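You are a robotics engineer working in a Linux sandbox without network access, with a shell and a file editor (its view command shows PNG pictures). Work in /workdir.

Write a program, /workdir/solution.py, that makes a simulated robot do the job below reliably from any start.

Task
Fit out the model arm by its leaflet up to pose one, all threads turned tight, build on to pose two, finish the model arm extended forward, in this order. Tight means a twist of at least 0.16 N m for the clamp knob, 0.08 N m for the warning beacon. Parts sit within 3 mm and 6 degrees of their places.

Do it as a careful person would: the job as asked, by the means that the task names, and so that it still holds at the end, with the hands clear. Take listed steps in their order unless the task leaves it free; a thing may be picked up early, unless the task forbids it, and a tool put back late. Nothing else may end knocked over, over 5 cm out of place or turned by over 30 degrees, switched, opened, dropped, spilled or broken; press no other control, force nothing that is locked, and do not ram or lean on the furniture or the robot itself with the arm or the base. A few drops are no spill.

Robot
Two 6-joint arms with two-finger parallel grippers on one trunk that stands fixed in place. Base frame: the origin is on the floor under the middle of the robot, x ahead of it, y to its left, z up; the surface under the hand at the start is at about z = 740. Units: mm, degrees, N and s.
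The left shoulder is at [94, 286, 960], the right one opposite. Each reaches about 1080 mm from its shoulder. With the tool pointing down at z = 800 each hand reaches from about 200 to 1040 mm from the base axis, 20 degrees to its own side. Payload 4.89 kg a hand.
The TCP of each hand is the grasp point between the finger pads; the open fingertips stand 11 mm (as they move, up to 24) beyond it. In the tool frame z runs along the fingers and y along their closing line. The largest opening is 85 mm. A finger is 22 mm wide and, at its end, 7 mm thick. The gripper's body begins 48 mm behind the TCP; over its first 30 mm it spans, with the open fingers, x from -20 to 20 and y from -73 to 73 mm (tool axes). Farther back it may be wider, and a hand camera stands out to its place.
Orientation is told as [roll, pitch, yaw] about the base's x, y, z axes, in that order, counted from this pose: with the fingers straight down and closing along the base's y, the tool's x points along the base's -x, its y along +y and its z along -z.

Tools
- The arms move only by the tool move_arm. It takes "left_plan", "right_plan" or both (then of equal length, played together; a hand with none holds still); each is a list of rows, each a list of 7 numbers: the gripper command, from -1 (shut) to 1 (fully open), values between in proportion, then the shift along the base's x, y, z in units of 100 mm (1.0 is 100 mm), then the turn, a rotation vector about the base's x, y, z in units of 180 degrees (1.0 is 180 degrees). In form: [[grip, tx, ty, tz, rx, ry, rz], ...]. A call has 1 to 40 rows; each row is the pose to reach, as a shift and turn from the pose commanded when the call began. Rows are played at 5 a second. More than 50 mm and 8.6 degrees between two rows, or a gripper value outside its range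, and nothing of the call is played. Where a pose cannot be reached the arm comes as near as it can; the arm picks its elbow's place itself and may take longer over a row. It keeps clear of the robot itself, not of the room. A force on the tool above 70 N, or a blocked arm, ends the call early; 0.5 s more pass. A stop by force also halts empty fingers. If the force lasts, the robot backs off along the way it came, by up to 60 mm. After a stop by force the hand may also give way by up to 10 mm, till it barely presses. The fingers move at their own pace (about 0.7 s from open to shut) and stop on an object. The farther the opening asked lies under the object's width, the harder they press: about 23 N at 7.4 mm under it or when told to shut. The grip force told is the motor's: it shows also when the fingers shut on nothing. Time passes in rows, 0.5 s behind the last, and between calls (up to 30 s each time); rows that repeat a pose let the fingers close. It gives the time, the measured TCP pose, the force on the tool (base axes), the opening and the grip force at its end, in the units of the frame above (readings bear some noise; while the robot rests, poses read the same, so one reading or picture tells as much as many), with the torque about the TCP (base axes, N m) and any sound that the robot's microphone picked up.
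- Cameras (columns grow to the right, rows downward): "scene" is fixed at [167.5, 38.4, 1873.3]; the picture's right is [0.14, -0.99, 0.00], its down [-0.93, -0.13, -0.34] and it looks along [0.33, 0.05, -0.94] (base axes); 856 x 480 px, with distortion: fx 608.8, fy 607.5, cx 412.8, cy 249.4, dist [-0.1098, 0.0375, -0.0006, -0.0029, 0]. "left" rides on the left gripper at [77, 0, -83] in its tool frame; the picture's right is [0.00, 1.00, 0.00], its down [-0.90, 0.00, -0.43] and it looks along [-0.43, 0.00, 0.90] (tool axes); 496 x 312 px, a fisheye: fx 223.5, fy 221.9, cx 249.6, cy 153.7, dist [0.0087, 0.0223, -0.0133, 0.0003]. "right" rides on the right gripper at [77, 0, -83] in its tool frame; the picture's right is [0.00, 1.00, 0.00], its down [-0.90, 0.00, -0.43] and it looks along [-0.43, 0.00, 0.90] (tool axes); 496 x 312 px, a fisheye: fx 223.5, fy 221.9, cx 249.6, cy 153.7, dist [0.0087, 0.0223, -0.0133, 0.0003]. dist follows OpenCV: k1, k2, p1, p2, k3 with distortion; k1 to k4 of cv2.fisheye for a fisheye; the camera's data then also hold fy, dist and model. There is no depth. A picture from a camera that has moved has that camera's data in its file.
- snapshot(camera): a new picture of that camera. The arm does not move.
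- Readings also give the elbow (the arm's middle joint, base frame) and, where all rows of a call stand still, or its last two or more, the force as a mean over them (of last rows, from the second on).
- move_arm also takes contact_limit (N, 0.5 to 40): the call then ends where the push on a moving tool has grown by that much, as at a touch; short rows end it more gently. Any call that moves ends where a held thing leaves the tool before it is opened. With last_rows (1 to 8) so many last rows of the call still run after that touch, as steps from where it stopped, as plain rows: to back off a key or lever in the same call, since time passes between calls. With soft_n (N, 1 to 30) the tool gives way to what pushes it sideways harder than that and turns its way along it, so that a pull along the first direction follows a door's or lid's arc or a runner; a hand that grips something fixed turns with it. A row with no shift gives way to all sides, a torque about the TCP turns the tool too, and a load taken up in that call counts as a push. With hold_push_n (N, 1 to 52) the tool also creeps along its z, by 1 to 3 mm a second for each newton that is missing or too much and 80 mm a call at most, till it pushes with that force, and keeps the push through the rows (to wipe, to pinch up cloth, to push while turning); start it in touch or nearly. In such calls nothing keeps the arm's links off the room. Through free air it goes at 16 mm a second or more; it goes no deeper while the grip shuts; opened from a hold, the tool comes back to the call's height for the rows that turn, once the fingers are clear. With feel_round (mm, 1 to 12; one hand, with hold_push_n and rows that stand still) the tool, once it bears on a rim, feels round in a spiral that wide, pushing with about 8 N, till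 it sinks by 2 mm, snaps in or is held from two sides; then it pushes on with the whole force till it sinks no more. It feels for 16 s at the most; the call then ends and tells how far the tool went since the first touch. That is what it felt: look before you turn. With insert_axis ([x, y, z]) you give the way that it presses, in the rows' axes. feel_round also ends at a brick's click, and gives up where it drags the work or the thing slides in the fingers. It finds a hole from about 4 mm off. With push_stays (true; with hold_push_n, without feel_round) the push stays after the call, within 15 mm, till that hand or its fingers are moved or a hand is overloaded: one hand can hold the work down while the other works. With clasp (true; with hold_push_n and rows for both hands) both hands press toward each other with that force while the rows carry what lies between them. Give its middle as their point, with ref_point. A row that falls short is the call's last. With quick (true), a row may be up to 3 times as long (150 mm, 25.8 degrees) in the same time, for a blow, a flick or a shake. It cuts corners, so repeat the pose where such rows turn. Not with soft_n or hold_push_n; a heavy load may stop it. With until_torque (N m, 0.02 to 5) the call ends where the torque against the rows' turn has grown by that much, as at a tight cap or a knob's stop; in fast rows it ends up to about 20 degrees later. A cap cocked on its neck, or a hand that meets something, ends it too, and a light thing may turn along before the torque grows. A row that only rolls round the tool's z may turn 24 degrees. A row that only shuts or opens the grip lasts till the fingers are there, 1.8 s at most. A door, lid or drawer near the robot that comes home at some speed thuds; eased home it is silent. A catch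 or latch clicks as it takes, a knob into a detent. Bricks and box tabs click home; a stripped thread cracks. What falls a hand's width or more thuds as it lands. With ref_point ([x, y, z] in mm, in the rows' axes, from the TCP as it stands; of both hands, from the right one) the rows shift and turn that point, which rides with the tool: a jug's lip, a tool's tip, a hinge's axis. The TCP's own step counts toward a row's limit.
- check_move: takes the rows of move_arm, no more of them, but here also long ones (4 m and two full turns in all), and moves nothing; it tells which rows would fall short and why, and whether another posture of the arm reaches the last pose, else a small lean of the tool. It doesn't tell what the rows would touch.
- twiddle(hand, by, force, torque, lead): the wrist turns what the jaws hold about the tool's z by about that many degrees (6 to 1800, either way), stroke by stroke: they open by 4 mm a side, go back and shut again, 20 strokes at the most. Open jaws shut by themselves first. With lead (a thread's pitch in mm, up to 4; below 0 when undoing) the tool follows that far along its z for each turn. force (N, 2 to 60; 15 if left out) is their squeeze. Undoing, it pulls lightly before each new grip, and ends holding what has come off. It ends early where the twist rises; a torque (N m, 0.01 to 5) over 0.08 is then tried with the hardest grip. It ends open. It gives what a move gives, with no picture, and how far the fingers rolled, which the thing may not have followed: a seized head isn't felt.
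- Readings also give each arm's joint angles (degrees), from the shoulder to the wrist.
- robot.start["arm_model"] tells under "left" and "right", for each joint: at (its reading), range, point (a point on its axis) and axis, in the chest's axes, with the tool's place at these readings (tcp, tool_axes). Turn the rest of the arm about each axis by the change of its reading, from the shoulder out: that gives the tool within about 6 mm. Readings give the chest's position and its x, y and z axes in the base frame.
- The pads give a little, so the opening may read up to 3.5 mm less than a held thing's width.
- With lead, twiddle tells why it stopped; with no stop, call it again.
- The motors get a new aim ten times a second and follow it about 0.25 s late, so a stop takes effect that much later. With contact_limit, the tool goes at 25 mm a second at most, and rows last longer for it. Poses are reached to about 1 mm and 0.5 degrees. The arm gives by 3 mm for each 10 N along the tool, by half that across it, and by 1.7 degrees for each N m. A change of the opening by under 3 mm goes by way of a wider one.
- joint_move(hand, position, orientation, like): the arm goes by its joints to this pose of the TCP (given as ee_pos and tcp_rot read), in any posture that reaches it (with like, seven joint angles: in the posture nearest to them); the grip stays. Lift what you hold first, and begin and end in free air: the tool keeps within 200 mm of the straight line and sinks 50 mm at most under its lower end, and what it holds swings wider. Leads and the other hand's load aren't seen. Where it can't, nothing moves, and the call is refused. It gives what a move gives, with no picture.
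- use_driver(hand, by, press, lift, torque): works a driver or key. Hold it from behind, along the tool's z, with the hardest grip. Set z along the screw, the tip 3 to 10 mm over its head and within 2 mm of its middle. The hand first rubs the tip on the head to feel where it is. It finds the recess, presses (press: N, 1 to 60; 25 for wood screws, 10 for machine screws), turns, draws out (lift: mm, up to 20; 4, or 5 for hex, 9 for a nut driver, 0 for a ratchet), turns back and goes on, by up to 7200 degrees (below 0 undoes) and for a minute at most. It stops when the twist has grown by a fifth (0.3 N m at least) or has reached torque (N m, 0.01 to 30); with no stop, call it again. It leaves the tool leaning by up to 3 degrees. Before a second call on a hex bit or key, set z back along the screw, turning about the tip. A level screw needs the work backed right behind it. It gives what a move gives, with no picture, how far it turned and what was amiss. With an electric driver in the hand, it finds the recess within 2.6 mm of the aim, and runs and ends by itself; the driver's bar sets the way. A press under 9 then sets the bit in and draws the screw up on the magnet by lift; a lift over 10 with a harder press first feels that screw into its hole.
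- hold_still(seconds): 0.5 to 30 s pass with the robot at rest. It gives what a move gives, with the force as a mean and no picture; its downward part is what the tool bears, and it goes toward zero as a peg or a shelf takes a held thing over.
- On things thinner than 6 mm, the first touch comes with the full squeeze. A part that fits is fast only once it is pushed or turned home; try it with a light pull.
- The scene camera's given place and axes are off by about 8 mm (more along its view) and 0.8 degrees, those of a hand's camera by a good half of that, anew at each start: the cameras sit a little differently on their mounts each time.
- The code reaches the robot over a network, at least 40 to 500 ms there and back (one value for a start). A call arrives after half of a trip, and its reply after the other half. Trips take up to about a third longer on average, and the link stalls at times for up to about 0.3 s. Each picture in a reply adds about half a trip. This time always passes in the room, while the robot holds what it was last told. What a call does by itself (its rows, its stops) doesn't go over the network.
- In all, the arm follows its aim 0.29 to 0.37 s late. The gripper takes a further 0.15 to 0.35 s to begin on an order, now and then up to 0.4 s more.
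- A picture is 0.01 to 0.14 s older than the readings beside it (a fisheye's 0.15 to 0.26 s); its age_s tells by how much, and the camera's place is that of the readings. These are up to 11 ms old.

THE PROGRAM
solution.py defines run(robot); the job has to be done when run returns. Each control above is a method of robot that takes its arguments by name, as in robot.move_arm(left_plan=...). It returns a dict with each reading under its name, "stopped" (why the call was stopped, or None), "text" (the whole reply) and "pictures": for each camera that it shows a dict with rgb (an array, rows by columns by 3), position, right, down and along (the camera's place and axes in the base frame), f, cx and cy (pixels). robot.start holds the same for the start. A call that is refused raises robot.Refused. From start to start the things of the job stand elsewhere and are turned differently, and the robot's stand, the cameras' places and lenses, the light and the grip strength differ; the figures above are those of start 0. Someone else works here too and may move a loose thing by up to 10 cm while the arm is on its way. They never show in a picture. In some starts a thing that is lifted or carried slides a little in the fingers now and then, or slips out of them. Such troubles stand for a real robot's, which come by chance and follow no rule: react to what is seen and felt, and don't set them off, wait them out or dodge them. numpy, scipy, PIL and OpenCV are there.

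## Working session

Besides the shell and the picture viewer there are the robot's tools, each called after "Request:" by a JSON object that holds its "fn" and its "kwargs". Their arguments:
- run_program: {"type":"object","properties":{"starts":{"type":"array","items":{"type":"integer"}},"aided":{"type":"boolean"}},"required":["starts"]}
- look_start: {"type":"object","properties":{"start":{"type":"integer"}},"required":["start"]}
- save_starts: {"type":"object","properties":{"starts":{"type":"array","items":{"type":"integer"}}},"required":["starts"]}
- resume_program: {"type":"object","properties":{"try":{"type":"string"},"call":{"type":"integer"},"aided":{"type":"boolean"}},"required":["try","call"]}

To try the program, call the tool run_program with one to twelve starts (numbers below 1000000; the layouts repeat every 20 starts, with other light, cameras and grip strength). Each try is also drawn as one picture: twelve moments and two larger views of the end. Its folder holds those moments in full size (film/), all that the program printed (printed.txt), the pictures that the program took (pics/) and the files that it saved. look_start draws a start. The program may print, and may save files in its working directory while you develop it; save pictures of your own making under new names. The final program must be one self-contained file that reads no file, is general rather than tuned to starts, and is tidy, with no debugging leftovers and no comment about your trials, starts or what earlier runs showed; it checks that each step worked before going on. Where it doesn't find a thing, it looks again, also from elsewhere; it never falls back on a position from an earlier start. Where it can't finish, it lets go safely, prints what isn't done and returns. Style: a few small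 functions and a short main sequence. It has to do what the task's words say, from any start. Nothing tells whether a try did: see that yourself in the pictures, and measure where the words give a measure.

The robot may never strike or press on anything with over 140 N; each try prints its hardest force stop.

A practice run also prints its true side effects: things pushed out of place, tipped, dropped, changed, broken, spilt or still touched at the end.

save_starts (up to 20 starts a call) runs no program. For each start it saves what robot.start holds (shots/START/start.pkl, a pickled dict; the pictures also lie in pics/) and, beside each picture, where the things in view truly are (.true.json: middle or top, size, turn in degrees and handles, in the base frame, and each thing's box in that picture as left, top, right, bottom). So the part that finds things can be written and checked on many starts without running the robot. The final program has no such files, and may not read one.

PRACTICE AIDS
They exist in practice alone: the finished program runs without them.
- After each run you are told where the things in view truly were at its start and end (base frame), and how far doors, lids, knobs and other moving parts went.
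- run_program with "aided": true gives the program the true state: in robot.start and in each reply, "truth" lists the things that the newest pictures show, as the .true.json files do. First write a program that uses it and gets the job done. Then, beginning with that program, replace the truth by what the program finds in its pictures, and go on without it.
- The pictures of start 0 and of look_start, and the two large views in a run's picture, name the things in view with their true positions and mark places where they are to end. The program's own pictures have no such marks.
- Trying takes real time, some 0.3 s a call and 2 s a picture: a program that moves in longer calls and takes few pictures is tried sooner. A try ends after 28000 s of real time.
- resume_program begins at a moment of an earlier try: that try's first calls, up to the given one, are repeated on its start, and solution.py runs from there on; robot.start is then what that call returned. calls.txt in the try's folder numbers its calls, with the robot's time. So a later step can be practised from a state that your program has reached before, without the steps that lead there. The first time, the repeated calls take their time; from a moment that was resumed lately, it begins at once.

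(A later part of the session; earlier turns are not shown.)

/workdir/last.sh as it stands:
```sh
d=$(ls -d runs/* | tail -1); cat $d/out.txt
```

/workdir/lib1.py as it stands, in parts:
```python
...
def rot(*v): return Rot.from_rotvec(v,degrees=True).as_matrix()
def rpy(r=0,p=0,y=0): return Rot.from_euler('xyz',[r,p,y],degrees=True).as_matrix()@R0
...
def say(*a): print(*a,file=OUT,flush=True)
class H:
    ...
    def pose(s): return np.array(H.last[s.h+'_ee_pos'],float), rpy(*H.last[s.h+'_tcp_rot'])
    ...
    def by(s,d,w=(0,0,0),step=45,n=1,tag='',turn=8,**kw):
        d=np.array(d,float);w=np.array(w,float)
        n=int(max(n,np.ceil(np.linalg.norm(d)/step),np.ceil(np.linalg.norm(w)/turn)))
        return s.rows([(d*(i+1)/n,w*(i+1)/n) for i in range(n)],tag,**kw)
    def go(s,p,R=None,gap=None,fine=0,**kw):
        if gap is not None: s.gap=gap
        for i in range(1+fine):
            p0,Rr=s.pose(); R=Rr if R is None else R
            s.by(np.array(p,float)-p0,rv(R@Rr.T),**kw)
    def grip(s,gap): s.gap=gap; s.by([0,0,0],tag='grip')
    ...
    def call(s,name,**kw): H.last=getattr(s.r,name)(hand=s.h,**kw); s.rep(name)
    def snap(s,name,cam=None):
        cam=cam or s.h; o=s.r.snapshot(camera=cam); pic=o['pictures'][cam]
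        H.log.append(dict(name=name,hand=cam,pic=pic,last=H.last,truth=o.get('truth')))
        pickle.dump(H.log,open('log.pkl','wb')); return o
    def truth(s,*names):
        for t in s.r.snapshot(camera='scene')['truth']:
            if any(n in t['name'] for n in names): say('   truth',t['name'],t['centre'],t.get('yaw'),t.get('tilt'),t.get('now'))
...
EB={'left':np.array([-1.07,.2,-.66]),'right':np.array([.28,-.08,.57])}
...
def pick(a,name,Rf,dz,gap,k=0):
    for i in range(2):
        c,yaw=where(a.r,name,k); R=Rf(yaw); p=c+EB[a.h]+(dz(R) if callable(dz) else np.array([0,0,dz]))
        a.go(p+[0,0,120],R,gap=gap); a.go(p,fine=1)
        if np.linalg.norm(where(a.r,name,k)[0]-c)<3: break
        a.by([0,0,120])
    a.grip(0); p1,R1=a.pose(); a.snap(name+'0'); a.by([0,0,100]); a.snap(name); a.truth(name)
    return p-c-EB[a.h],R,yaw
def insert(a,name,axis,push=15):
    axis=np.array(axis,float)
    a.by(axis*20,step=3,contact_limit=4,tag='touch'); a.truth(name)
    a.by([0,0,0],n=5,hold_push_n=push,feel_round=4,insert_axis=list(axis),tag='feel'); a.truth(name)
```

```bash
cd /workdir; sh last.sh | sed 's/; the commanded pose.*//; s/the force on the tool changed by as much as was asked/CONTACT/' | grep -v 'rolled: 120.0 strokes: 1$'
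```

```text
327.6 grip [579.7 459.4 770.6] [ 0.3 -0.1 -0.1] F [-0.4  0.2  0.6] T [-0.01  0.02  0.  ] gap 29.2 22.9
   truth warning beacon [581.0, 459.0, 862.0] -156.0 0 None
334.3 over [694.2 258.3 805.3] [ 0.3 -0.1 -0.1] F [ 0.6  0.7 -0.4] T [0. 0. 0.] gap 29.2 23.0
335.3 over [694.2 258.3 805.3] [ 0.3 -0.1 -0.1] F [ 0.2  0.  -0.2] T [-0.01  0.04  0.01] gap 29.2 22.8
337.1 touch [693.6 258.  795.5] [ 0.3 -0.2 -0.1] F [-0.3 -0.7  0.2] T [-0.03  0.   -0.03] gap 29.2 22.9 stopped in row 6 (left hand): CONTACT
   truth warning beacon [695.0, 258.0, 785.0] -156.0 0 None
343.5 feel [693.4 257.8 795. ] [ 0.7 -0.4  0.1] F [1.  1.1 0.9] T [ 0.   -0.03  0.05] gap 29.2 23.0 the left tool went since the first touch: [-0.1, -0.2, -0.5] stopped in row 5 (left hand): it sank and bears again, or is held from two sides
   truth warning beacon [695.0, 258.0, 785.0] -157.0 0 None
351.9 twiddle [693.6 257.6 794.3] [   0.     0.6 -120. ] F [ 0.  -0.5  0.3] T [ 0.01 -0.02 -0.03] gap 43.7 0.1 fingers rolled: 120.0 strokes: 2
   truth warning beacon [695.0, 258.0, 785.0] 82.0 0 None
364.2 twiddle [694.6 257.2 794.9] [   0.1   -0.1 -119.8] F [ 0.7  0.9 -0.4] T [0.01 0.02 0.01] gap 42.4 0.0 fingers rolled: 120.0 strokes: 2
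376.2 twiddle [694.6 257.1 794.6] [   0.    -0.2 -120.2] F [-0.2 -0.5 -0.2] T [ 0.03  0.04 -0.02] gap 43.9 0.1 fingers rolled: 120.0 strokes: 2
388.3 twiddle [694.7 257.4 794.6] [  -0.1    0.  -119.9] F [-0.6 -0.5  0.2] T [-0.01 -0.04  0.  ] gap 44.0 0.0 fingers rolled: 120.0 strokes: 2
400.2 twiddle [694.8 257.3 794.8] [   0.    -0.1 -120.2] F [-0.2  0.2 -0.4] T [ 0.   -0.01  0.  ] gap 44.0 0.0 fingers rolled: 120.0 strokes: 2
   truth warning beacon [695.0, 258.0, 785.0] 54.0 0 None
412.6 twiddle [694.6 257.3 794.8] [  -0.1   -0.3 -119.9] F [ 0.4 -0.3  0. ] T [-0.03  0.04 -0.01] gap 42.4 0.1 fingers rolled: 120.0 strokes: 2
424.6 twiddle [694.6 257.3 794.6] [   0.     0.1 -120. ] F [ 0.1 -0.4 -1. ] T [0.02 0.06 0.  ] gap 44.1 0.0 fingers rolled: 120.0 strokes: 2
436.7 twiddle [695.  257.8 794.9] [   0.1   -0.1 -120. ] F [ 0.9  0.6 -0.9] T [ 0.   -0.02  0.02] gap 44.2 0.0 fingers rolled: 120.0 strokes: 2
448.7 twiddle [695.  257.8 794.9] [   0.1   -0.1 -119.9] F [0.8 0.4 0.4] T [ 0.05  0.01 -0.02] gap 44.0 0.0 fingers rolled: 120.0 strokes: 2
   truth warning beacon [695.0, 258.0, 784.0] 23.0 0 None
460.8 twiddle [695.1 257.9 794.9] [   0.2   -0.1 -120.2] F [-0.4  0.   0.1] T [-0.01 -0.03  0.  ] gap 42.2 0.1 fingers rolled: 120.0 strokes: 2
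473.0 twiddle [695.1 257.9 794.9] [   0.    -0.1 -119.8] F [-0.3  0.7 -0.2] T [ 0.   -0.03  0.  ] gap 42.5 0.1 fingers rolled: 120.0 strokes: 2
484.9 twiddle [695.  257.9 794.9] [   0.     0.1 -120.1] F [-0.5  0.3 -0.6] T [ 0.03  0.01 -0.01] gap 42.6 0.1 fingers rolled: 120.0 strokes: 2
497.1 twiddle [695.1 257.9 794.9] [   0.     0.1 -120.2] F [ 0.6 -0.3 -0.1] T [-0.01  0.02  0.01] gap 44.1 0.1 fingers rolled: 120.0 strokes: 2
   truth warning beacon [695.0, 258.0, 784.0] 5.0 0 None
509.6 twiddle [695.  257.9 794.9] [   0.1    0.1 -119.9] F [ 0.6 -0.5  0.4] T [0.01 0.01 0.  ] gap 43.8 0.0 fingers rolled: 120.0 strokes: 2
521.9 twiddle [695.  258.  794.9] [   0.3    0.1 -120.2] F [ 0.1 -0.4 -0.5] T [-0.01  0.01  0.03] gap 42.3 0.1 fingers rolled: 120.0 strokes: 2
534.2 twiddle [695.1 258.1 794.9] [   0.1   -0.3 -119.9] F [-0.7  0.1  0.7] T [-0.01  0.01  0.  ] gap 44.1 0.0 fingers rolled: 120.0 strokes: 2
546.2 twiddle [695.1 258.  794.9] [   0.1    0.  -119.7] F [0.7 0.4 0.1] T [ 0.02 -0.01 -0.02] gap 44.1 0.1 fingers rolled: 120.0 strokes: 2
   truth warning beacon [695.0, 258.0, 784.0] -34.0 0 None
558.3 twiddle [695.1 258.  794.9] [   0.1    0.  -119.9] F [-0.4 -0.6  0.3] T [-0.01  0.01 -0.02] gap 42.7 0.0 fingers rolled: 120.0 strokes: 2
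570.2 twiddle [694.9 257.7 795.1] [   0.1   -0.2 -120.5] F [-1.1  1.  -0.1] T [0.   0.   0.02] gap 43.9 0.1 fingers rolled: 120.0 strokes: 2
582.5 twiddle [694.9 257.5 795.1] [  -0.2    0.1 -119.9] F [0.5 0.2 0. ] T [0.   0.01 0.  ] gap 43.8 0.1 fingers rolled: 120.0 strokes: 2
594.8 twiddle [694.8 257.5 795.1] [   0.3    0.2 -119.6] F [ 0.  -0.3 -0.5] T [0.   0.02 0.  ] gap 44.0 0.0 fingers rolled: 120.0 strokes: 2
   truth warning beacon [695.0, 258.0, 784.0] -67.0 0 None
607.1 twiddle [694.9 257.6 795.3] [   0.    -0.1 -120.1] F [ 0.4  0.4 -1.4] T [-0.02 -0.04 -0.03] gap 42.7 0.1 fingers rolled: 120.0 strokes: 2
619.2 twiddle [694.9 257.6 795.4] [  -0.1    0.3 -120. ] F [-0.2  0.2  0.3] T [0.   0.   0.04] gap 42.8 0.0 fingers rolled: 120.0 strokes: 2
631.2 twiddle [695.  257.7 795.4] [  -0.1    0.  -119.9] F [ 0.9 -0.2  0.1] T [ 0.01  0.   -0.01] gap 44.1 0.1 fingers rolled: 120.0 strokes: 2
643.4 twiddle [694.8 258.3 795.4] [   0.     0.2 -120.1] F [0.  0.4 0.5] T [ 0.01 -0.01  0.01] gap 44.0 0.1 fingers rolled: 120.0 strokes: 2
   truth warning beacon [695.0, 258.0, 784.0] -94.0 0 None
   truth warning beacon [695.0, 258.0, 784.0] 19.0 0 None
649.0  [692.5 258.6 818.3] [-1.3  0.3  0.3] F [ 3.7  0.4 -2.5] T [-0.12 -0.03  0.03] gap 26.5 23.4 stops so far: 1, the hardest at 70 N stopped in row 3 (left hand): the force on the tool passed its limit at 70 N (the readings are from after the stop)
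650.2  [664.4 272.7 836.4] [-2.   0.4  0.2] F [-0.1  0.5 -0.3] T [-0.08  0.04 -0.02] gap 0.0 18.7 stops so far: 1, the hardest at 70 N stopped in row 3 (left hand): the held thing left the tool
656.6 grip [ 595.3 -201.4  766.1] [-0.2 -0.1  0. ] F [-0.6  0.7 -0.5] T [ 0.   -0.01  0.03] gap 33.2 22.6 stops so far: 1, the hardest at 70 N
   truth stop button [594.0, -201.0, 853.0] 171.0 0 None
662.6 over [713.1  58.2 799.6] [-0.2 -0.1  0. ] F [ 0.  -0.3 -0.9] T [ 0.04 -0.01 -0.02] gap 33.2 22.6 stops so far: 1, the hardest at 70 N
663.5 over [713.3  58.  799.8] [-0.2 -0.1  0. ] F [ 0.1 -0.4  0.3] T [-0.01 -0.03 -0.01] gap 33.2 23.0 stops so far: 1, the hardest at 70 N
665.0 touch [714.3  58.2 794.3] [-0.2  0.   0. ] F [-1.5 -0.1 -0.2] T [-0.01  0.    0.  ] gap 33.2 22.8 stops so far: 1, the hardest at 70 N stopped in row 4 (right hand): CONTACT
   truth stop button [714.0, 58.0, 780.0] 171.0 0 None
668.2 feel [713.3  58.2 786.2] [-0.3 -0.1 -0.1] F [-0.2  0.2  1.7] T [ 0.03  0.03 -0.04] gap 33.2 23.0 the right tool went since the first touch: [-1.0, -0.2, -7.8] heard: snap stops so far: 1, the hardest at 70 N stopped in row 5 (right hand): it sank and bears again, or is held from two sides
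   truth stop button [713.0, 58.0, 772.0] 171.0 0 None
670.7 grip [713.   59.1 785.3] [-0.3 -0.1 -0.1] F [-0.3 -0.4  0.6] T [ 0.   -0.02 -0.01] gap 49.7 0.1 stops so far: 1, the hardest at 70 N
   truth stop button [713.0, 58.0, 772.0] 171.0 0 None
680.6 grip [537.9 257.1 765.5] [  0.  -25.2   8. ] F [-0.5  0.6  0.2] T [ 0.02  0.   -0.01] gap 34.7 22.6 stops so far: 1, the hardest at 70 N
   truth yellow motor [542.0, 258.0, 858.0] -82.0 90 None
685.3 over [598.6 130.8 839.4] [ -0.1 -25.    0.2] F [ 0.1 -0.8 -2.6] T [0.03 0.01 0.01] gap 34.7 22.4 stops so far: 1, the hardest at 70 N
686.3 over [598.5 130.9 838.6] [ -0.1 -24.9   0.2] F [ 0.6  0.3 -1.1] T [ 0.   -0.02  0.  ] gap 34.7 23.0 stops so far: 1, the hardest at 70 N
688.5 touch [614.3 130.6 838.2] [ -0.2 -24.8  -0.3] F [ 2.9 -3.2 -1.9] T [ 0.03  0.14 -0.19] gap 34.7 23.2 heard: snap stops so far: 1, the hardest at 70 N stopped in row 7 (left hand): CONTACT
   truth yellow motor [620.0, 131.0, 830.0] -91.0 90 None
697.0 feel [615.1 130.1 838.4] [ -0.2 -23.5   0.5] F [-0.6  0.2 -0.6] T [ 0.01  0.06 -0.02] gap 35.1 22.9 the left tool went since the first touch: [0.8, -0.7, 0.2] stops so far: 1, the hardest at 70 N stopped in row 5 (left hand): it sank and bears again, or is held from two sides
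   truth yellow motor [620.0, 130.0, 830.0] -90.0 90 None
698.6 grip [615.1 130.1 838.4] [ -0.2 -23.5   0.5] F [ 0.  -0.1  0. ] T [0.01 0.01 0.01] gap 55.8 0.0 stops so far: 1, the hardest at 70 N
   truth yellow motor [620.0, 130.0, 830.0] -90.0 90 None
   truth model arm turret [657.0, 130.0, 808.0] None None 30.0
```

```bash
cd /workdir; tail -1 runs/009_start0/calls.txt; cat > last.sh <<'E'
d=$(ls -d runs/* | tail -1); cat $d/out.txt | sed 's/; the commanded pose.*//; s/the force on the tool changed by as much as was asked/CONTACT/; s/stops so far: [0-9]*, the hardest at [0-9]* N//; s/it sank and bears again, or is held from two sides/SANK/; s/the [a-z]* tool went since the first touch/went/; s/stopped in row \([0-9]*\) ([a-z]* hand)/row\1/; s/  */ /g'
E
cat >> lib1.py <<'E'
def corner(R,h):
    x=R[:,0]*(1 if R[2,0]<0 else -1); return np.array([0,0,1.5-h])-24*R[:,2]-11*x
def turn(a,pivot,w,n,*names):
    for i in range(n):
        a.by([0,0,0],np.array(w)/n,n=3,ref_point=list(pivot+EB[a.h]-a.pose()[0]),tag='turn')
    a.truth(*names)
E
cat > main.py <<'E'
def run(robot):
    l=H(robot,'left',55); e=EB['left']; r=H(robot,'right',50)
    l.go([560,260,920],rpy()); l.go(B+[25,128.5,150]); l.go(B+e+[25,128.5,54],fine=1)
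    for i in range(4):
        l.call('twiddle',by=1800,force=25,torque=0.12,lead=1.25); l.gap=45; l.truth('beacon')
        if H.last['stopped']: break
        l.go(l.pose()[0],rpy())
    l.by([0,0,100]); l.go([500,350,950],rpy())
    d,R,yaw=pick(l,'white',lambda y:rpy(0,40,0),lambda R:corner(R,7.5),52)
    Q=rot(0,-90,0); S=B+[-70-7.5,0,90]+e+Q@d
    l.go([480,130,900],rpy()); l.go(S+[-50,0,0],Q@R); l.snap('e1'); l.go(S+[-12,0,0],fine=1,tag='over'); insert(l,'white',[1,0,0])
    l.grip(52); l.by([-50,0,60]); l.snap('e3'); l.truth('white','turret')
    R=rpy(0,-55,0); P=B+[-5,0,160]+e
    l.go(P-R[:,2]*90,R,gap=75); l.go(P-R[:,2]*12,tag='at'); l.grip(0)
    turn(l,B+[0,0,90],[60,0,0],3,'model arm'); l.grip(75); l.by(-l.pose()[1][:,2]*90); l.truth('model arm'); l.snap('s1')
    l.go([480,147,950],rpy())
    d,R,yaw=pick(l,'green m',lambda y:rpy(0,-25,y+90),lambda R:-R[:,2]*12,48)
    R1=rot(-30,0,0)@rpy(0,-25,0); E=B+[0,0,90]+rot(60,0,0)@[0,0,90]; S=E+[-15-16,0,0]+e-R1[:,2]*12
    l.go(S+[-60,0,0],R1); l.snap('g1'); l.go(S+[-14,0,0],fine=1,tag='over'); insert(l,'green m',[1,0,0])
    l.grip(48); l.by([-50,0,60]); l.snap('g3'); l.truth('green m','model arm'); l.go([500,350,1000],rpy())
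    e=EB['right']
    d,R,yaw=pick(r,'orange',lambda y:rpy(0,40,0),lambda R:corner(R,7.5),46)
    S=E+[-15-36-7.5,0,0]+e+Q@d
    r.go([480,-50,950],rpy()); r.go(S+[-50,0,0],Q@R); r.snap('o1'); r.go(S+[-12,0,0],fine=1,tag='over'); insert(r,'orange',[1,0,0])
    r.grip(46); r.by([-50,0,60]); r.snap('o3'); r.truth('orange','model arm')
E
cat lib1.py main.py > solution.py
```

```text
231 700.1 s snapshot
```

Request:
{"fn": "resume_program", "kwargs": {"try": "runs/009_start0", "call": 231, "aided": true}}

```text
start 0: the program ran to its end; ended at 892 s after 89 calls; force stops 1, the hardest at 70 N; side effects: none; picture: runs/010_start0/film.png
truly, at the start (base frame, mm): clamp knob middle [367.0, 312.0, 750.0], turned 34.0 degrees; clamp knob middle [427.0, 117.0, 750.0], turned -92.0 degrees; warning beacon middle [581.0, 459.0, 760.0], turned -155.0 degrees; stop button middle [525.0, -212.0, 752.0], turned -175.0 degrees; red motor middle [626.0, 390.0, 758.0], turned 49.0 degrees; yellow motor middle [543.0, 257.0, 757.0], turned -82.0 degrees; white encoder middle [499.0, 365.0, 747.0], turned -73.0 degrees; green motor middle [549.0, 147.0, 754.0], turned -68.0 degrees; orange encoder middle [653.0, -192.0, 747.0], turned -68.0 degrees; blue motor middle [534.0, 48.0, 750.0], turned -78.0 degrees; force sensor middle [498.0, -277.0, 752.0], turned 81.0 degrees; model hand middle [676.0, -28.0, 763.0], turned -165.0 degrees; model arm wrist middle [688.0, 119.0, 1022.0], turned to -0.0 degrees (shut -100.0, open 100.0); model arm elbow middle [683.0, 122.0, 957.0], turned to 0.0 degrees (shut -30.0, open 135.0); model arm shoulder middle [666.0, 132.0, 871.0], turned to 0.0 degrees (shut -30.0, open 90.0); arm leaflet middle [870.0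, 409.0, 873.0], turned -89.0 degrees
truly, at the end (base frame, mm): clamp knob middle [624.0, 268.0, 758.0], turned 42.0 degrees; clamp knob middle [427.0, 117.0, 750.0], turned -92.0 degrees; warning beacon middle [695.0, 258.0, 781.0], turned -153.0 degrees; stop button middle [713.0, 58.0, 772.0], turned 171.0 degrees; red motor middle [670.0, 196.0, 786.0], turned 0.0 degrees; yellow motor middle [620.0, 130.0, 830.0], turned -90.0 degrees; white encoder middle [594.0, 130.0, 830.0], turned -90.0 degrees; green motor middle [687.0, -32.0, 754.0], turned 67.0 degrees; orange encoder middle [676.0, 47.0, 755.0], turned -139.0 degrees; blue motor middle [534.0, 48.0, 750.0], turned -78.0 degrees; force sensor middle [498.0, -277.0, 752.0], turned 81.0 degrees; model hand middle [705.0, -78.0, 763.0], turned -150.0 degrees; model arm elbow middle [685.0, 23.0, 898.0], turned to 0.5 degrees (shut -30.0, open 135.0); model arm shoulder middle [665.0, 96.0, 852.0], turned to 57.5 degrees (shut -30.0, open 90.0); model arm wrist middle [691.0, -33.0, 932.0], turned to 0.3 degrees (shut -100.0, open 100.0); model arm turret middle [657.0, 130.0, 808.0], turned to 30.0 degrees (shut -30.0, open 30.0)
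truly, parts that move: model arm wrist turns from -100 (shut) to 100 (open) degrees: -0 at the start, -0 to 0.3 on the way, 0.3 at the end; model arm elbow turns from -30 (shut) to 135 (open) degrees: 0 at the start, 0 to 0.5 on the way, 0.5 at the end; model arm shoulder turns from -30 (shut) to 90 (open) degrees: 0 at the start, 0 to 57.5 on the way, 57.5 at the end; model arm turret turns from -30 (shut) to 30 (open) degrees: 28.6 at the start, 28.6 to 30 on the way, 30 at the end
```

```bash
cd /workdir; sh last.sh
```

```text
770.6 twiddle [695. 258.2 790.5] [ -0.4 0.4 -79.8] F [-0.1 0.8 -0.5] T [ 0.01 -0.02 0.01] gap 43.8 0.2 fingers rolled: 814.0 strokes: 7 stopped: the twist at the wrist rose to the torque asked for
 truth warning beacon [695.0, 258.0, 781.0] -153.0 0 None
782.0 grip [504.5 365.3 765.6] [ 0.2 40.3 0. ] F [-0.8 0.1 -0.6] T [ 0. -0.02 -0.03] gap 31.6 22.1 
 truth white encoder [498.0, 365.0, 848.0] -73.0 0 None
789.2 over [560.3 129.8 835.6] [ -0.4 -50.1 0.5] F [ 0.3 -0.4 -0.5] T [-0.01 0.01 0. ] gap 31.6 22.4 
790.2 over [560.3 129.7 836.8] [ -0.4 -50.1 0.5] F [ 0.9 -0.4 0.9] T [-0.02 -0.03 -0.03] gap 31.6 22.9 
792.0 touch [569.2 129.9 835.8] [ -0.4 -50. 0.5] F [ 0.1 1.1 -2. ] T [-0.01 -0.02 0.04] gap 31.6 22.3 row6: CONTACT
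 truth white encoder [587.0, 130.0, 830.0] -90.0 90 None
795.6 feel [575.6 129.9 835.6] [ -0.6 -49.6 0.5] F [-2.3 -0.8 -2.2] T [-0.06 0. 0.03] gap 31.6 22.6 went: [0.8, -0.1, -0.3] heard: snap row5: SANK
 truth white encoder [594.0, 130.0, 830.0] -90.0 90 None
797.4 grip [575.6 129.9 835.6] [ -0.7 -49.6 0.7] F [-0.1 0. 0. ] T [ 0.02 -0.01 -0.02] gap 52.5 0.0 
 truth white encoder [594.0, 130.0, 830.0] -90.0 90 None
 truth model arm turret [657.0, 130.0, 808.0] None None 30.0
801.3 at [654.3 130.6 906.5] [ 0.2 -54.7 -0.2] F [-0.4 0.4 1.1] T [ 0.02 0.01 -0.01] gap 75.9 0.0 
803.6 grip [654.2 130.2 906.7] [ -0.1 -54.9 -0.4] F [ 0.5 -4.1 0.3] T [-0.21 -0.02 -0.37] gap 45.6 22.8 
805.1 turn [654.3 106.9 902.9] [ 31.5 -50.3 -25.1] F [0.9 6.3 2.9] T [-0.42 0.31 -0.12] gap 46.4 22.8 
806.5 turn [654.5 83.1 890.7] [ 55.3 -39. -42. ] F [1. 6.2 4.3] T [-0.4 0.09 0.16] gap 46.4 22.4 
807.8 turn [654.6 65.1 871.6] [ 71.4 -24.5 -50.7] F [1.3 5.1 3.7] T [-0.37 -0.08 0.26] gap 46.4 22.2 
 truth model arm shoulder [665.0, 96.0, 852.0] None None 56.9
 truth model arm elbow [685.0, 23.0, 899.0] None None 0.0
 truth model arm turret [657.0, 130.0, 808.0] None None 29.8
 truth model arm wrist [691.0, -31.0, 935.0] None None 0.0
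809.8 grip [654.5 64.9 871.5] [ 71.7 -24.3 -50.7] F [ 1. 0. -0.3] T [-0.01 0. 0. ] gap 75.2 0.0 
 truth model arm elbow [685.0, 23.0, 899.0] None None 0.0
 truth model arm shoulder [665.0, 96.0, 852.0] None None 57.1
 truth model arm wrist [691.0, -32.0, 934.0] None None 0.0
 truth model arm turret [657.0, 130.0, 808.0] None None 29.8
820.9 grip [543.4 144.7 766. ] [ 0. -24.9 21.8] F [-0.4 1.1 8.8] T [0.01 0.06 0.06] gap 28.1 23.1 
 truth green motor [549.0, 147.0, 850.0] -68.0 90 None
826.0 over [620. 57.5 884. ] [-32.5 -21.3 13. ] F [-0.2 0.7 -0.8] T [ 0. -0.01 -0.04] gap 28.1 22.6 
827.0 over [618.8 57.2 883.5] [-32.5 -21.3 13. ] F [-0.6 1.4 -1.3] T [0.01 0.04 0. ] gap 28.1 22.4 
828.4 touch [622.6 57.7 882.8] [-32.5 -21.4 13. ] F [-1.7 -0.4 0.1] T [ 0. 0.01 -0.02] gap 28.1 22.7 row4: CONTACT
 truth green motor [629.0, 51.0, 872.0] -90.0 90 None
846.0 feel [622.6 57.4 883.5] [-31.5 -21.3 12.5] F [-7.1 0. -1.5] T [0.01 0.08 0.02] gap 28.1 22.4 went: [0.0, -0.1, 0.2] 
 truth green motor [629.0, 52.0, 873.0] -90.0 90 None
848.0 grip [622.6 57.5 883.2] [-31.4 -21.3 12.5] F [ 0. 0. -0.1] T [-0.02 0.02 0.02] gap 48.5 0.0 heard: thud 
 truth green motor [687.0, -32.0, 754.0] 67.0 90 None
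 truth model arm elbow [685.0, 23.0, 898.0] None None 0.3
 truth model arm shoulder [665.0, 96.0, 852.0] None None 57.3
 truth model arm wrist [691.0, -32.0, 933.0] None None 0.2
 truth model arm turret [657.0, 130.0, 808.0] None None 30.0
857.8 grip [ 659.9 -192. 766.6] [ 0.2 39.9 0.3] F [-0.2 0.2 -0.6] T [-0.02 -0.01 0. ] gap 25.9 23.1 
 truth orange encoder [653.0, -193.0, 847.0] -68.0 0 None
865.1 over [580.1 52. 883.1] [ -0.3 -49.9 0. ] F [1. 0.4 0.2] T [-0.05 0.02 0.01] gap 25.9 22.3 
866.0 over [579.9 51.9 882.9] [ -0.3 -49.9 0. ] F [-0.3 0.4 -0.2] T [0.01 0.03 0.01] gap 25.9 22.7 
868.2 touch [599.6 51.7 881.5] [ -0.3 -49.9 0. ] F [-0.1 0.6 0.1] T [0.01 0. 0.02] gap 25.9 22.6 
 truth orange encoder [619.0, 52.0, 874.0] -90.0 90 None
888.2 feel [629. 51.2 881.4] [ 1.4 -49.8 -1.1] F [-6.7 2.7 -1.7] T [ 0.02 0.13 -0.02] gap 25.6 22.8 went: [0.8, -0.3, 0.3] 
 truth orange encoder [647.0, 52.0, 874.0] -90.0 90 None
890.2 grip [629. 51.1 881.6] [ 1.5 -49.8 -1.2] F [-0.1 -0.5 -0.3] T [ 0. -0.01 -0.01] gap 45.6 0.0 
 truth orange encoder [676.0, 47.0, 755.0] -139.0 180 None
 truth model arm elbow [685.0, 23.0, 898.0] None None 0.5
 truth model arm shoulder [665.0, 96.0, 852.0] None None 57.5
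 truth model arm wrist [691.0, -33.0, 932.0] None None 0.3
 truth model arm turret [657.0, 130.0, 808.0] None None 30.0
```

```bash
cd /workdir; awk '$2>809 && $2<816' runs/010_start0/calls.txt; cat >> lib1.py <<'E'
def ang(robot):
    A={}
    for c in ('scene','left','right'):
        for t in robot.snapshot(camera=c)['truth']:
            if 'now' in t: A[t['name'].split()[-1]]=t['now']
        if len(A)>=4: break
    return A
def low(R,h,up=1.5):
    # tcp offset from the centre (h above the table) with the lowest corner clear
    depth=24*-R[2,2]+11*abs(R[2,0]); return -R[:,2]*max(0,(depth+up-h)/-R[2,2])
E
cat > main.py <<'E'
def run(robot):
    l=H(robot,'left',75); e=EB['left']; r=H(robot,'right',50); Q=rot(0,-90,0)
    l.go([480,147,950],rpy())
    d,R,yaw=pick(l,'green m',lambda y:rpy(0,-25,y+90),lambda R:low(R,14),48)
    sh=57.1
    R1=rot(sh-90,0,0)@rpy(0,-25,0); E=B+[0,0,90]+rot(sh,0,0)@[0,0,90]; S=E+[-15-16,0,0]+e+R1@R.T@d
    l.go(S+[-60,0,0],R1); l.snap('g1'); l.go(S+[-14,0,0],fine=1,tag='over'); insert(l,'green m',[1,0,0])
    l.grip(48); l.by([-50,0,60]); l.snap('g3'); l.truth('green m','model arm'); l.go([500,350,1000],rpy())
    e=EB['right']
    d,R,yaw=pick(r,'orange',lambda y:rpy(0,40,0),lambda R:corner(R,7.5),46)
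    S=E+[-15-36-7.5,0,0]+e+Q@d
    r.go([480,-50,950],rpy()); r.go(S+[-50,0,0],Q@R); r.snap('o1'); r.go(S+[-12,0,0],fine=1,tag='over'); insert(r,'orange',[1,0,0])
    r.grip(46); r.by([-50,0,60]); r.snap('o3'); r.truth('orange','model arm')
    # elbow: forearm by its flat sides from above
    R=rot(-25,0,0)@rpy(0,0,90); P=E+[15,0,0]+rot(sh,0,0)@[0,0,62]+e
    r.go([550,-100,1050],rpy());r.go(P-R[:,2]*90,R,gap=45); r.go(P-R[:,2]*10,tag='at'); r.grip(0)
    turn(r,E,[62,0,0],3,'model arm'); r.grip(45); r.by(-r.pose()[1][:,2]*90); r.truth('model arm'); r.by([0,0,80]); r.go([520,-50,1000],rpy()); r.snap('el')
    A=ang(robot); say(A); sh,el=A['shoulder'],A['elbow']
    E=B+[0,0,90]+rot(sh,0,0)@[0,0,90]; Wr=E+rot(sh+el,0,0)@[0,0,85]
    d,R,yaw=pick(r,'blue m',lambda y:rpy(0,-25,y+90),lambda R:low(R,10),40)
    R1=rot(sh+el-90,0,0)@rpy(0,-25,0); S=Wr+[6.5-13,0,0]+e+R1@R.T@d
    r.go(S+[-60,-20,20],R1); r.snap('b1'); r.go(S+[-14,0,0],fine=1,tag='over'); insert(r,'blue m',[1,0,0])
    r.grip(40); r.by([-50,-30,60]); r.snap('b3'); r.truth('blue m','model arm')
    R=rot(30,0,0)@rpy(0,0,90); P=Wr+[15,0,0]+rot(sh+el,0,0)@[0,0,30]+e
    r.go(P-R[:,2]*90,R,gap=56); r.go(P-R[:,2]*10,tag='at'); r.grip(0)
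    turn(r,Wr,[-30,0,0],2,'model arm'); r.grip(56); r.by(-r.pose()[1][:,2]*90); r.truth('model arm'); r.snap('wr'); r.go([520,-150,1000],rpy())
E
cat lib1.py main.py > solution.py
```

```text
270 809.8 s move_arm
271 811.2 s move_arm
272 811.3 s snapshot
273 811.5 s snapshot
274 814.4 s move_arm
275 814.5 s snapshot
```

Request:
{"fn": "resume_program", "kwargs": {"try": "runs/010_start0", "call": 273, "aided": true}}

```text
start 0: the program ran to its end; ended at 922 s after 95 calls; force stops 0; side effects: none; picture: runs/011_start0/film.png
truly, at the start (base frame, mm): clamp knob middle [367.0, 312.0, 750.0], turned 34.0 degrees; clamp knob middle [427.0, 117.0, 750.0], turned -92.0 degrees; warning beacon middle [581.0, 459.0, 760.0], turned -155.0 degrees; stop button middle [525.0, -212.0, 752.0], turned -175.0 degrees; red motor middle [626.0, 390.0, 758.0], turned 49.0 degrees; yellow motor middle [543.0, 257.0, 757.0], turned -82.0 degrees; white encoder middle [499.0, 365.0, 747.0], turned -73.0 degrees; green motor middle [549.0, 147.0, 754.0], turned -68.0 degrees; orange encoder middle [653.0, -192.0, 747.0], turned -68.0 degrees; blue motor middle [534.0, 48.0, 750.0], turned -78.0 degrees; force sensor middle [498.0, -277.0, 752.0], turned 81.0 degrees; model hand middle [676.0, -28.0, 763.0], turned -165.0 degrees; model arm wrist middle [688.0, 119.0, 1022.0], turned to -0.0 degrees (shut -100.0, open 100.0); model arm elbow middle [683.0, 122.0, 957.0], turned to 0.0 degrees (shut -30.0, open 135.0); model arm shoulder middle [666.0, 132.0, 871.0], turned to 0.0 degrees (shut -30.0, open 90.0); arm leaflet middle [870.0, 409.0, 873.0], turned -89.0 degrees
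truly, at the end (base frame, mm): clamp knob middle [624.0, 268.0, 758.0], turned 42.0 degrees; clamp knob middle [427.0, 117.0, 750.0], turned -92.0 degrees; warning beacon middle [695.0, 258.0, 781.0], turned -153.0 degrees; stop button middle [713.0, 58.0, 772.0], turned 171.0 degrees; red motor middle [670.0, 196.0, 786.0], turned 0.0 degrees; yellow motor middle [620.0, 130.0, 830.0], turned -90.0 degrees; white encoder middle [594.0, 130.0, 830.0], turned -90.0 degrees; green motor middle [639.0, 41.0, 842.0], turned -90.0 degrees; orange encoder middle [613.0, 41.0, 842.0], turned -90.0 degrees; blue motor middle [664.0, -44.0, 848.0], turned -90.0 degrees; force sensor middle [498.0, -277.0, 752.0], turned 81.0 degrees; model hand middle [676.0, -28.0, 763.0], turned -165.0 degrees; model arm wrist middle [691.0, -59.0, 857.0], turned to -24.7 degrees (shut -100.0, open 100.0); model arm elbow middle [685.0, 4.0, 845.0], turned to 3.1 degrees (shut -30.0, open 135.0); model arm shoulder middle [665.0, 90.0, 835.0], turned to 82.5 degrees (shut -30.0, open 90.0); model arm turret middle [657.0, 130.0, 808.0], turned to 30.0 degrees (shut -30.0, open 30.0)
truly, parts that move: model arm wrist turns from -100 (shut) to 100 (open) degrees: -0 at the start, -24.7 to 0.2 on the way, -24.7 at the end; model arm elbow turns from -30 (shut) to 135 (open) degrees: 0 at the start, 0 to 3.6 on the way, 3.1 at the end; model arm shoulder turns from -30 (shut) to 90 (open) degrees: 0 at the start, 0 to 82.6 on the way, 82.5 at the end; model arm turret turns from -30 (shut) to 30 (open) degrees: 30 at the start, 28.6 to 30 on the way, 30 at the end
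```

```bash
cd /workdir; sh last.sh | grep -v over
```

```text
820.5 grip [541.4 144. 766.6] [ 0. -24.9 22.1] F [-0.5 0.4 0.7] T [-0.02 0.02 0. ] gap 28.4 22.9 
 truth green motor [550.0, 147.0, 854.0] -68.0 90 None
828.5 touch [630.3 61.3 889.4] [-35.6 -20.8 14.1] F [ 1.8 -1. -0.7] T [-0.01 0.15 0.01] gap 28.4 22.6 heard: snap row7: CONTACT
 truth green motor [639.0, 54.0, 879.0] -90.0 90 None
836.6 feel [630.8 61.2 889.3] [-35.6 -20.2 14.1] F [-1.4 0.6 -1.5] T [ 0.03 0.02 -0.03] gap 28.4 22.7 went: [0.4, -0.1, -0.1] row5: SANK
 truth green motor [639.0, 54.0, 879.0] -90.0 90 None
838.4 grip [630.8 61.2 889.3] [-35.6 -20.2 14.1] F [-0.9 0.6 0.4] T [ 0.05 0.02 -0.04] gap 48.1 0.1 
 truth green motor [638.0, 55.0, 879.0] -90.0 90 None
 truth model arm elbow [684.0, 23.0, 899.0] None None 0.2
 truth model arm shoulder [665.0, 96.0, 852.0] None None 57.0
 truth model arm wrist [690.0, -32.0, 935.0] None None 0.1
 truth model arm turret [657.0, 130.0, 808.0] None None 29.6
848.9 grip [ 660.2 -191.5 766.5] [ 0. 39.6 0.2] F [ 0.1 0.5 -0.4] T [-0.02 -0.01 -0.02] gap 25.9 23.1 
 truth orange encoder [652.0, -193.0, 848.0] -68.0 0 None
858.7 touch [586.5 54. 886.4] [ -0.1 -50.2 0. ] F [-0.1 0.6 1.1] T [ 0.01 -0.04 0.02] gap 25.9 22.8 row5: CONTACT
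 truth orange encoder [605.0, 54.0, 878.0] -90.0 90 None
861.7 feel [593.7 54.6 887.2] [ -0.5 -49.7 0.5] F [-1.8 0.3 1.1] T [-0.01 0.01 -0.01] gap 25.9 22.8 went: [6.7, 0.2, 0.5] heard: snap row5: SANK
 truth orange encoder [613.0, 55.0, 879.0] -90.0 90 None
863.3 grip [593.7 54.6 887.2] [ -0.5 -49.7 0.5] F [-0.2 1.3 0.8] T [-0.02 0.01 0. ] gap 46.2 0.1 
 truth orange encoder [613.0, 54.0, 879.0] -90.0 90 None
 truth model arm elbow [685.0, 23.0, 899.0] None None 0.2
 truth model arm shoulder [665.0, 96.0, 852.0] None None 57.0
 truth model arm wrist [691.0, -32.0, 934.0] None None 0.2
 truth model arm turret [657.0, 130.0, 808.0] None None 30.0
871.4 at [685.5 6.3 923.5] [ 0.1 25.2 89.9] F [-1.1 0.5 -0.6] T [ 0.01 0. -0.03] gap 46.2 0.0 
873.6 grip [686. 5.8 923.7] [ 0.1 25.2 89.7] F [ 1.1 -1.7 2.5] T [-0.07 0.05 -0.11] gap 26.9 22.7 
875.0 turn [687.1 -8.9 906. ] [ 0. 5.2 90.2] F [ 2.4 -7.2 5.8] T [-0.27 0.19 0.04] gap 26.9 23.0 
876.5 turn [687.6 -17.2 882.6] [ 0.3 -15.5 89.9] F [ 2.6 -14.7 8.1] T [-0.31 0.27 0.11] gap 26.3 22.7 
877.9 turn [685.2 -14.6 856.1] [ 0.2 -36. 90. ] F [ -5.7 -19.1 5.4] T [-0.28 0.08 0.1 ] gap 17.8 23.1 
 truth model arm elbow [685.0, 4.0, 845.0] None None 3.5
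 truth model arm wrist [691.0, -61.0, 850.0] None None -0.0
 truth model arm shoulder [665.0, 90.0, 835.0] None None 82.3
 truth model arm turret [657.0, 130.0, 808.0] None None 30.0
880.1 grip [685.2 -14.7 856. ] [ 0.2 -36.1 90. ] F [-0.2 0.3 -0.5] T [-0.03 -0.01 0.03] gap 44.9 0.1 
 truth model arm wrist [691.0, -61.0, 849.0] None None 0.0
 truth model arm elbow [685.0, 4.0, 845.0] None None 3.5
 truth model arm shoulder [665.0, 90.0, 835.0] None None 82.3
{'wrist': 0.0, 'elbow': 3.5, 'shoulder': 82.3, 'turret': 30.0}
892.3 grip [525.1 44.9 769. ] [ 0.1 -24.9 12.3] F [ 1.4 0. -0.6] T [ 0.02 -0.03 -0.01] gap 20.1 23.3 
 truth blue motor [534.0, 47.0, 850.0] -78.0 90 None
899.5 touch [646.5 -42.6 866.8] [ -4.8 -24.8 1.8] F [ 0.8 1.6 -0.1] T [-0.04 0.03 0.02] gap 20.1 22.5 row4: CONTACT
 truth blue motor [656.0, -44.0, 848.0] -90.0 90 None
902.5 feel [654.6 -42.8 866.6] [ -4.4 -23.9 1.8] F [-1. 0.4 -0.4] T [ 0.01 -0.02 0. ] gap 20.1 22.2 went: [1.1, 0.0, -0.1] heard: snap row5: SANK
 truth blue motor [664.0, -44.0, 848.0] -90.0 90 None
904.3 grip [654.4 -41.8 865.9] [ -4.2 -23.8 1.9] F [-0.5 2.9 -1.9] T [0.06 0.04 0.04] gap 40.5 0.0 
 truth blue motor [662.0, -44.0, 847.0] -90.0 90 None
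 truth model arm wrist [690.0, -61.0, 849.0] None None 0.0
 truth model arm elbow [684.0, 4.0, 844.0] None None 3.6
 truth model arm shoulder [665.0, 90.0, 835.0] None None 82.5
 truth model arm turret [657.0, 130.0, 808.0] None None 29.6
910.4 at [684.8 -78.7 859.4] [ 0. -30.1 89.9] F [0.3 0.4 0.1] T [0. 0. 0.] gap 55.9 0.0 
912.0 grip [684.9 -79.1 858.6] [ -0.1 -30.2 89.8] F [ 0. -0.8 -0.2] T [-0.01 0.19 0.18] gap 35.9 23.0 
913.4 turn [684.8 -75.2 866.3] [ -0.2 -15.1 89.9] F [-1.2 1.8 -4.9] T [ 0.03 0. -0.16] gap 35.7 23.1 
914.8 turn [685. -69.4 873.9] [-0.1 0.1 89.9] F [-1.5 3.4 -4. ] T [ 0.1 0.06 -0.21] gap 35.7 23.4 
 truth model arm wrist [691.0, -59.0, 857.0] None None -24.6
 truth model arm elbow [685.0, 4.0, 845.0] None None 3.1
 truth model arm shoulder [665.0, 90.0, 835.0] None None 82.5
917.4 grip [684.9 -69.3 874. ] [-0.3 0.2 89.9] F [0.5 0.5 0. ] T [ 0.01 0.01 -0.02] gap 56.4 0.1 
 truth model arm wrist [691.0, -59.0, 857.0] None None -24.7
 truth model arm elbow [685.0, 4.0, 845.0] None None 3.1
 truth model arm shoulder [665.0, 90.0, 835.0] None None 82.5
```

```bash
cd /workdir; awk '$2>863 && $2<869' runs/011_start0/calls.txt; cat > main.py <<'E'
def run(robot):
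    l=H(robot,'left',48); r=H(robot,'right',46); Q=rot(0,-90,0); e=EB['right']
    sh=57.0; E=B+[0,0,90]+rot(sh,0,0)@[0,0,90]
    # elbow: narrow sides from the front, camera outward
    R=rot(sh,0,0)@rot(0,-82,0)@rpy(0,0,180); P=E+[15,0,0]+rot(sh,0,0)@[0,0,55]+e
    r.go([520,-50,1000],rpy(0,-30,0))
    r.go([520,-50,1000],rot(0,-60,0)@rpy(0,0,-90))
    r.go(P-R[:,2]*110,R,gap=62); r.go(P-R[:,2]*12,tag='at'); r.grip(0); r.snap('sc','scene')
    turn(r,E,[63,0,0],6,'model arm'); r.snap('sc2','scene'); r.grip(62); r.by(-r.pose()[1][:,2]*70); r.truth('model arm'); r.by([0,0,120]); r.go([520,-50,1000],rot(0,-60,0)@rpy(0,0,-90)); r.go([520,-50,1000],rpy()); r.snap('el')
    A=ang(robot); say(A); sh,el=A['shoulder'],A['elbow']
    E=B+[0,0,90]+rot(sh,0,0)@[0,0,90]; Wr=E+rot(sh+el,0,0)@[0,0,85]
    d,R,yaw=pick(r,'blue m',lambda y:rpy(0,-25,y+90),lambda R:low(R,10),40)
    R1=rot(sh+el-90,0,0)@rpy(0,-25,0); S=Wr+[6.5-13,0,0]+e+R1@R.T@d
    r.go(S+[-60,-20,20],R1); r.snap('b1'); r.go(S+[-14,0,0],fine=1,tag='over'); insert(r,'blue m',[1,0,0])
    r.grip(40); r.by([-50,-30,60]); r.snap('b3'); r.truth('blue m','model arm')
    R=rot(30,0,0)@rpy(0,0,90); P=Wr+[15,0,0]+rot(sh+el,0,0)@[0,0,30]+e
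    r.go(P-R[:,2]*90,R,gap=56); r.go(P-R[:,2]*10,tag='at'); r.grip(0)
    turn(r,Wr,[-34,0,0],2,'model arm'); r.grip(56); r.by(-r.pose()[1][:,2]*90); r.truth('model arm'); r.snap('wr'); r.go([520,-150,1000],rpy())
    for name,h,off,gap in (('force s',8,30+8,56),('model hand',11,30+16+11,62)):
        A=ang(robot); say(A); sh,el,wr=A['shoulder'],A['elbow'],A['wrist']
        E=B+[0,0,90]+rot(sh,0,0)@[0,0,90]; Wr=E+rot(sh+el,0,0)@[0,0,85]; F=rot(sh+el+wr,0,0)
        if name=='force s': d,R,yaw=pick(r,name,lambda y:rpy(0,40,y),lambda R:corner(R,12),gap); d=d+[0,0,12-h]; y0=yaw
        else: d,R,yaw=pick(r,name,lambda y:rpy(0,40,y+270),lambda R:corner(R,23)+[0,0,5],gap); d=d+[0,0,23-h]; y0=yaw+270
        Q=F@rot(0,0,90-y0); S=Wr+[15,0,0]+F@[0,0,off]+e+Q@d
        r.go(S+[0,-80,80],Q@R); r.go(S+F@[0,0,50]); r.snap(name+'1'); r.go(S+F@[0,0,13],fine=1,tag='over'); insert(r,name,-F[:,2]); r.truth('model arm')
        r.grip(gap); r.by([0,-60,60]); r.snap(name+'3'); r.truth(name); r.go([520,-150,1000],rpy())
E
cat lib1.py main.py > solution.py
```

```text
317 863.3 s move_arm
318 864.5 s move_arm
319 864.6 s snapshot
320 864.8 s snapshot
321 867.0 s move_arm
```

Request:
{"fn": "resume_program", "kwargs": {"try": "runs/011_start0", "call": 320, "aided": true}}

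```text
start 0: the program ran to its end; ended at 1019 s after 107 calls; force stops 4, the hardest at 80 N; side effects: none; picture: runs/012_start0/film.png
truly, at the start (base frame, mm): clamp knob middle [367.0, 312.0, 750.0], turned 34.0 degrees; clamp knob middle [427.0, 117.0, 750.0], turned -92.0 degrees; warning beacon middle [581.0, 459.0, 760.0], turned -155.0 degrees; stop button middle [525.0, -212.0, 752.0], turned -175.0 degrees; red motor middle [626.0, 390.0, 758.0], turned 49.0 degrees; yellow motor middle [543.0, 257.0, 757.0], turned -82.0 degrees; white encoder middle [499.0, 365.0, 747.0], turned -73.0 degrees; green motor middle [549.0, 147.0, 754.0], turned -68.0 degrees; orange encoder middle [653.0, -192.0, 747.0], turned -68.0 degrees; blue motor middle [534.0, 48.0, 750.0], turned -78.0 degrees; force sensor middle [498.0, -277.0, 752.0], turned 81.0 degrees; model hand middle [676.0, -28.0, 763.0], turned -165.0 degrees; model arm wrist middle [688.0, 119.0, 1022.0], turned to -0.0 degrees (shut -100.0, open 100.0); model arm elbow middle [683.0, 122.0, 957.0], turned to 0.0 degrees (shut -30.0, open 135.0); model arm shoulder middle [666.0, 132.0, 871.0], turned to 0.0 degrees (shut -30.0, open 90.0); arm leaflet middle [870.0, 409.0, 873.0], turned -89.0 degrees
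truly, at the end (base frame, mm): clamp knob middle [624.0, 268.0, 758.0], turned 42.0 degrees; clamp knob middle [427.0, 117.0, 750.0], turned -92.0 degrees; warning beacon middle [695.0, 258.0, 781.0], turned -153.0 degrees; stop button middle [713.0, 58.0, 772.0], turned 171.0 degrees; red motor middle [670.0, 196.0, 786.0], turned 0.0 degrees; yellow motor middle [624.0, 150.0, 830.0], turned -114.0 degrees; white encoder middle [600.0, 161.0, 830.0], turned -114.0 degrees; green motor middle [605.0, 60.0, 830.0], turned -114.0 degrees; orange encoder middle [581.0, 71.0, 830.0], turned -114.0 degrees; blue motor middle [534.0, -81.0, 750.0], turned -88.0 degrees; force sensor middle [627.0, -5.0, 902.0], turned 70.0 degrees; model hand middle [676.0, -28.0, 763.0], turned -165.0 degrees; model arm wrist middle [627.0, -21.0, 882.0], turned to -99.9 degrees (shut -100.0, open 100.0); model arm elbow middle [634.0, 11.0, 847.0], turned to -26.7 degrees (shut -30.0, open 135.0); model arm shoulder middle [649.0, 95.0, 830.0], turned to 90.0 degrees (shut -30.0, open 90.0); model arm turret middle [658.0, 135.0, 808.0], turned to 6.2 degrees (shut -30.0, open 30.0)
truly, parts that move: model arm wrist turns from -100 (shut) to 100 (open) degrees: -0 at the start, -100 to 3.4 on the way, -99.9 at the end; model arm elbow turns from -30 (shut) to 135 (open) degrees: 0 at the start, -30 to 0.5 on the way, -26.7 at the end; model arm shoulder turns from -30 (shut) to 90 (open) degrees: 0 at the start, 0 to 90 on the way, 90 at the end; model arm turret turns from -30 (shut) to 30 (open) degrees: 29.8 at the start, 6.2 to 30 on the way, 6.2 at the end
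```

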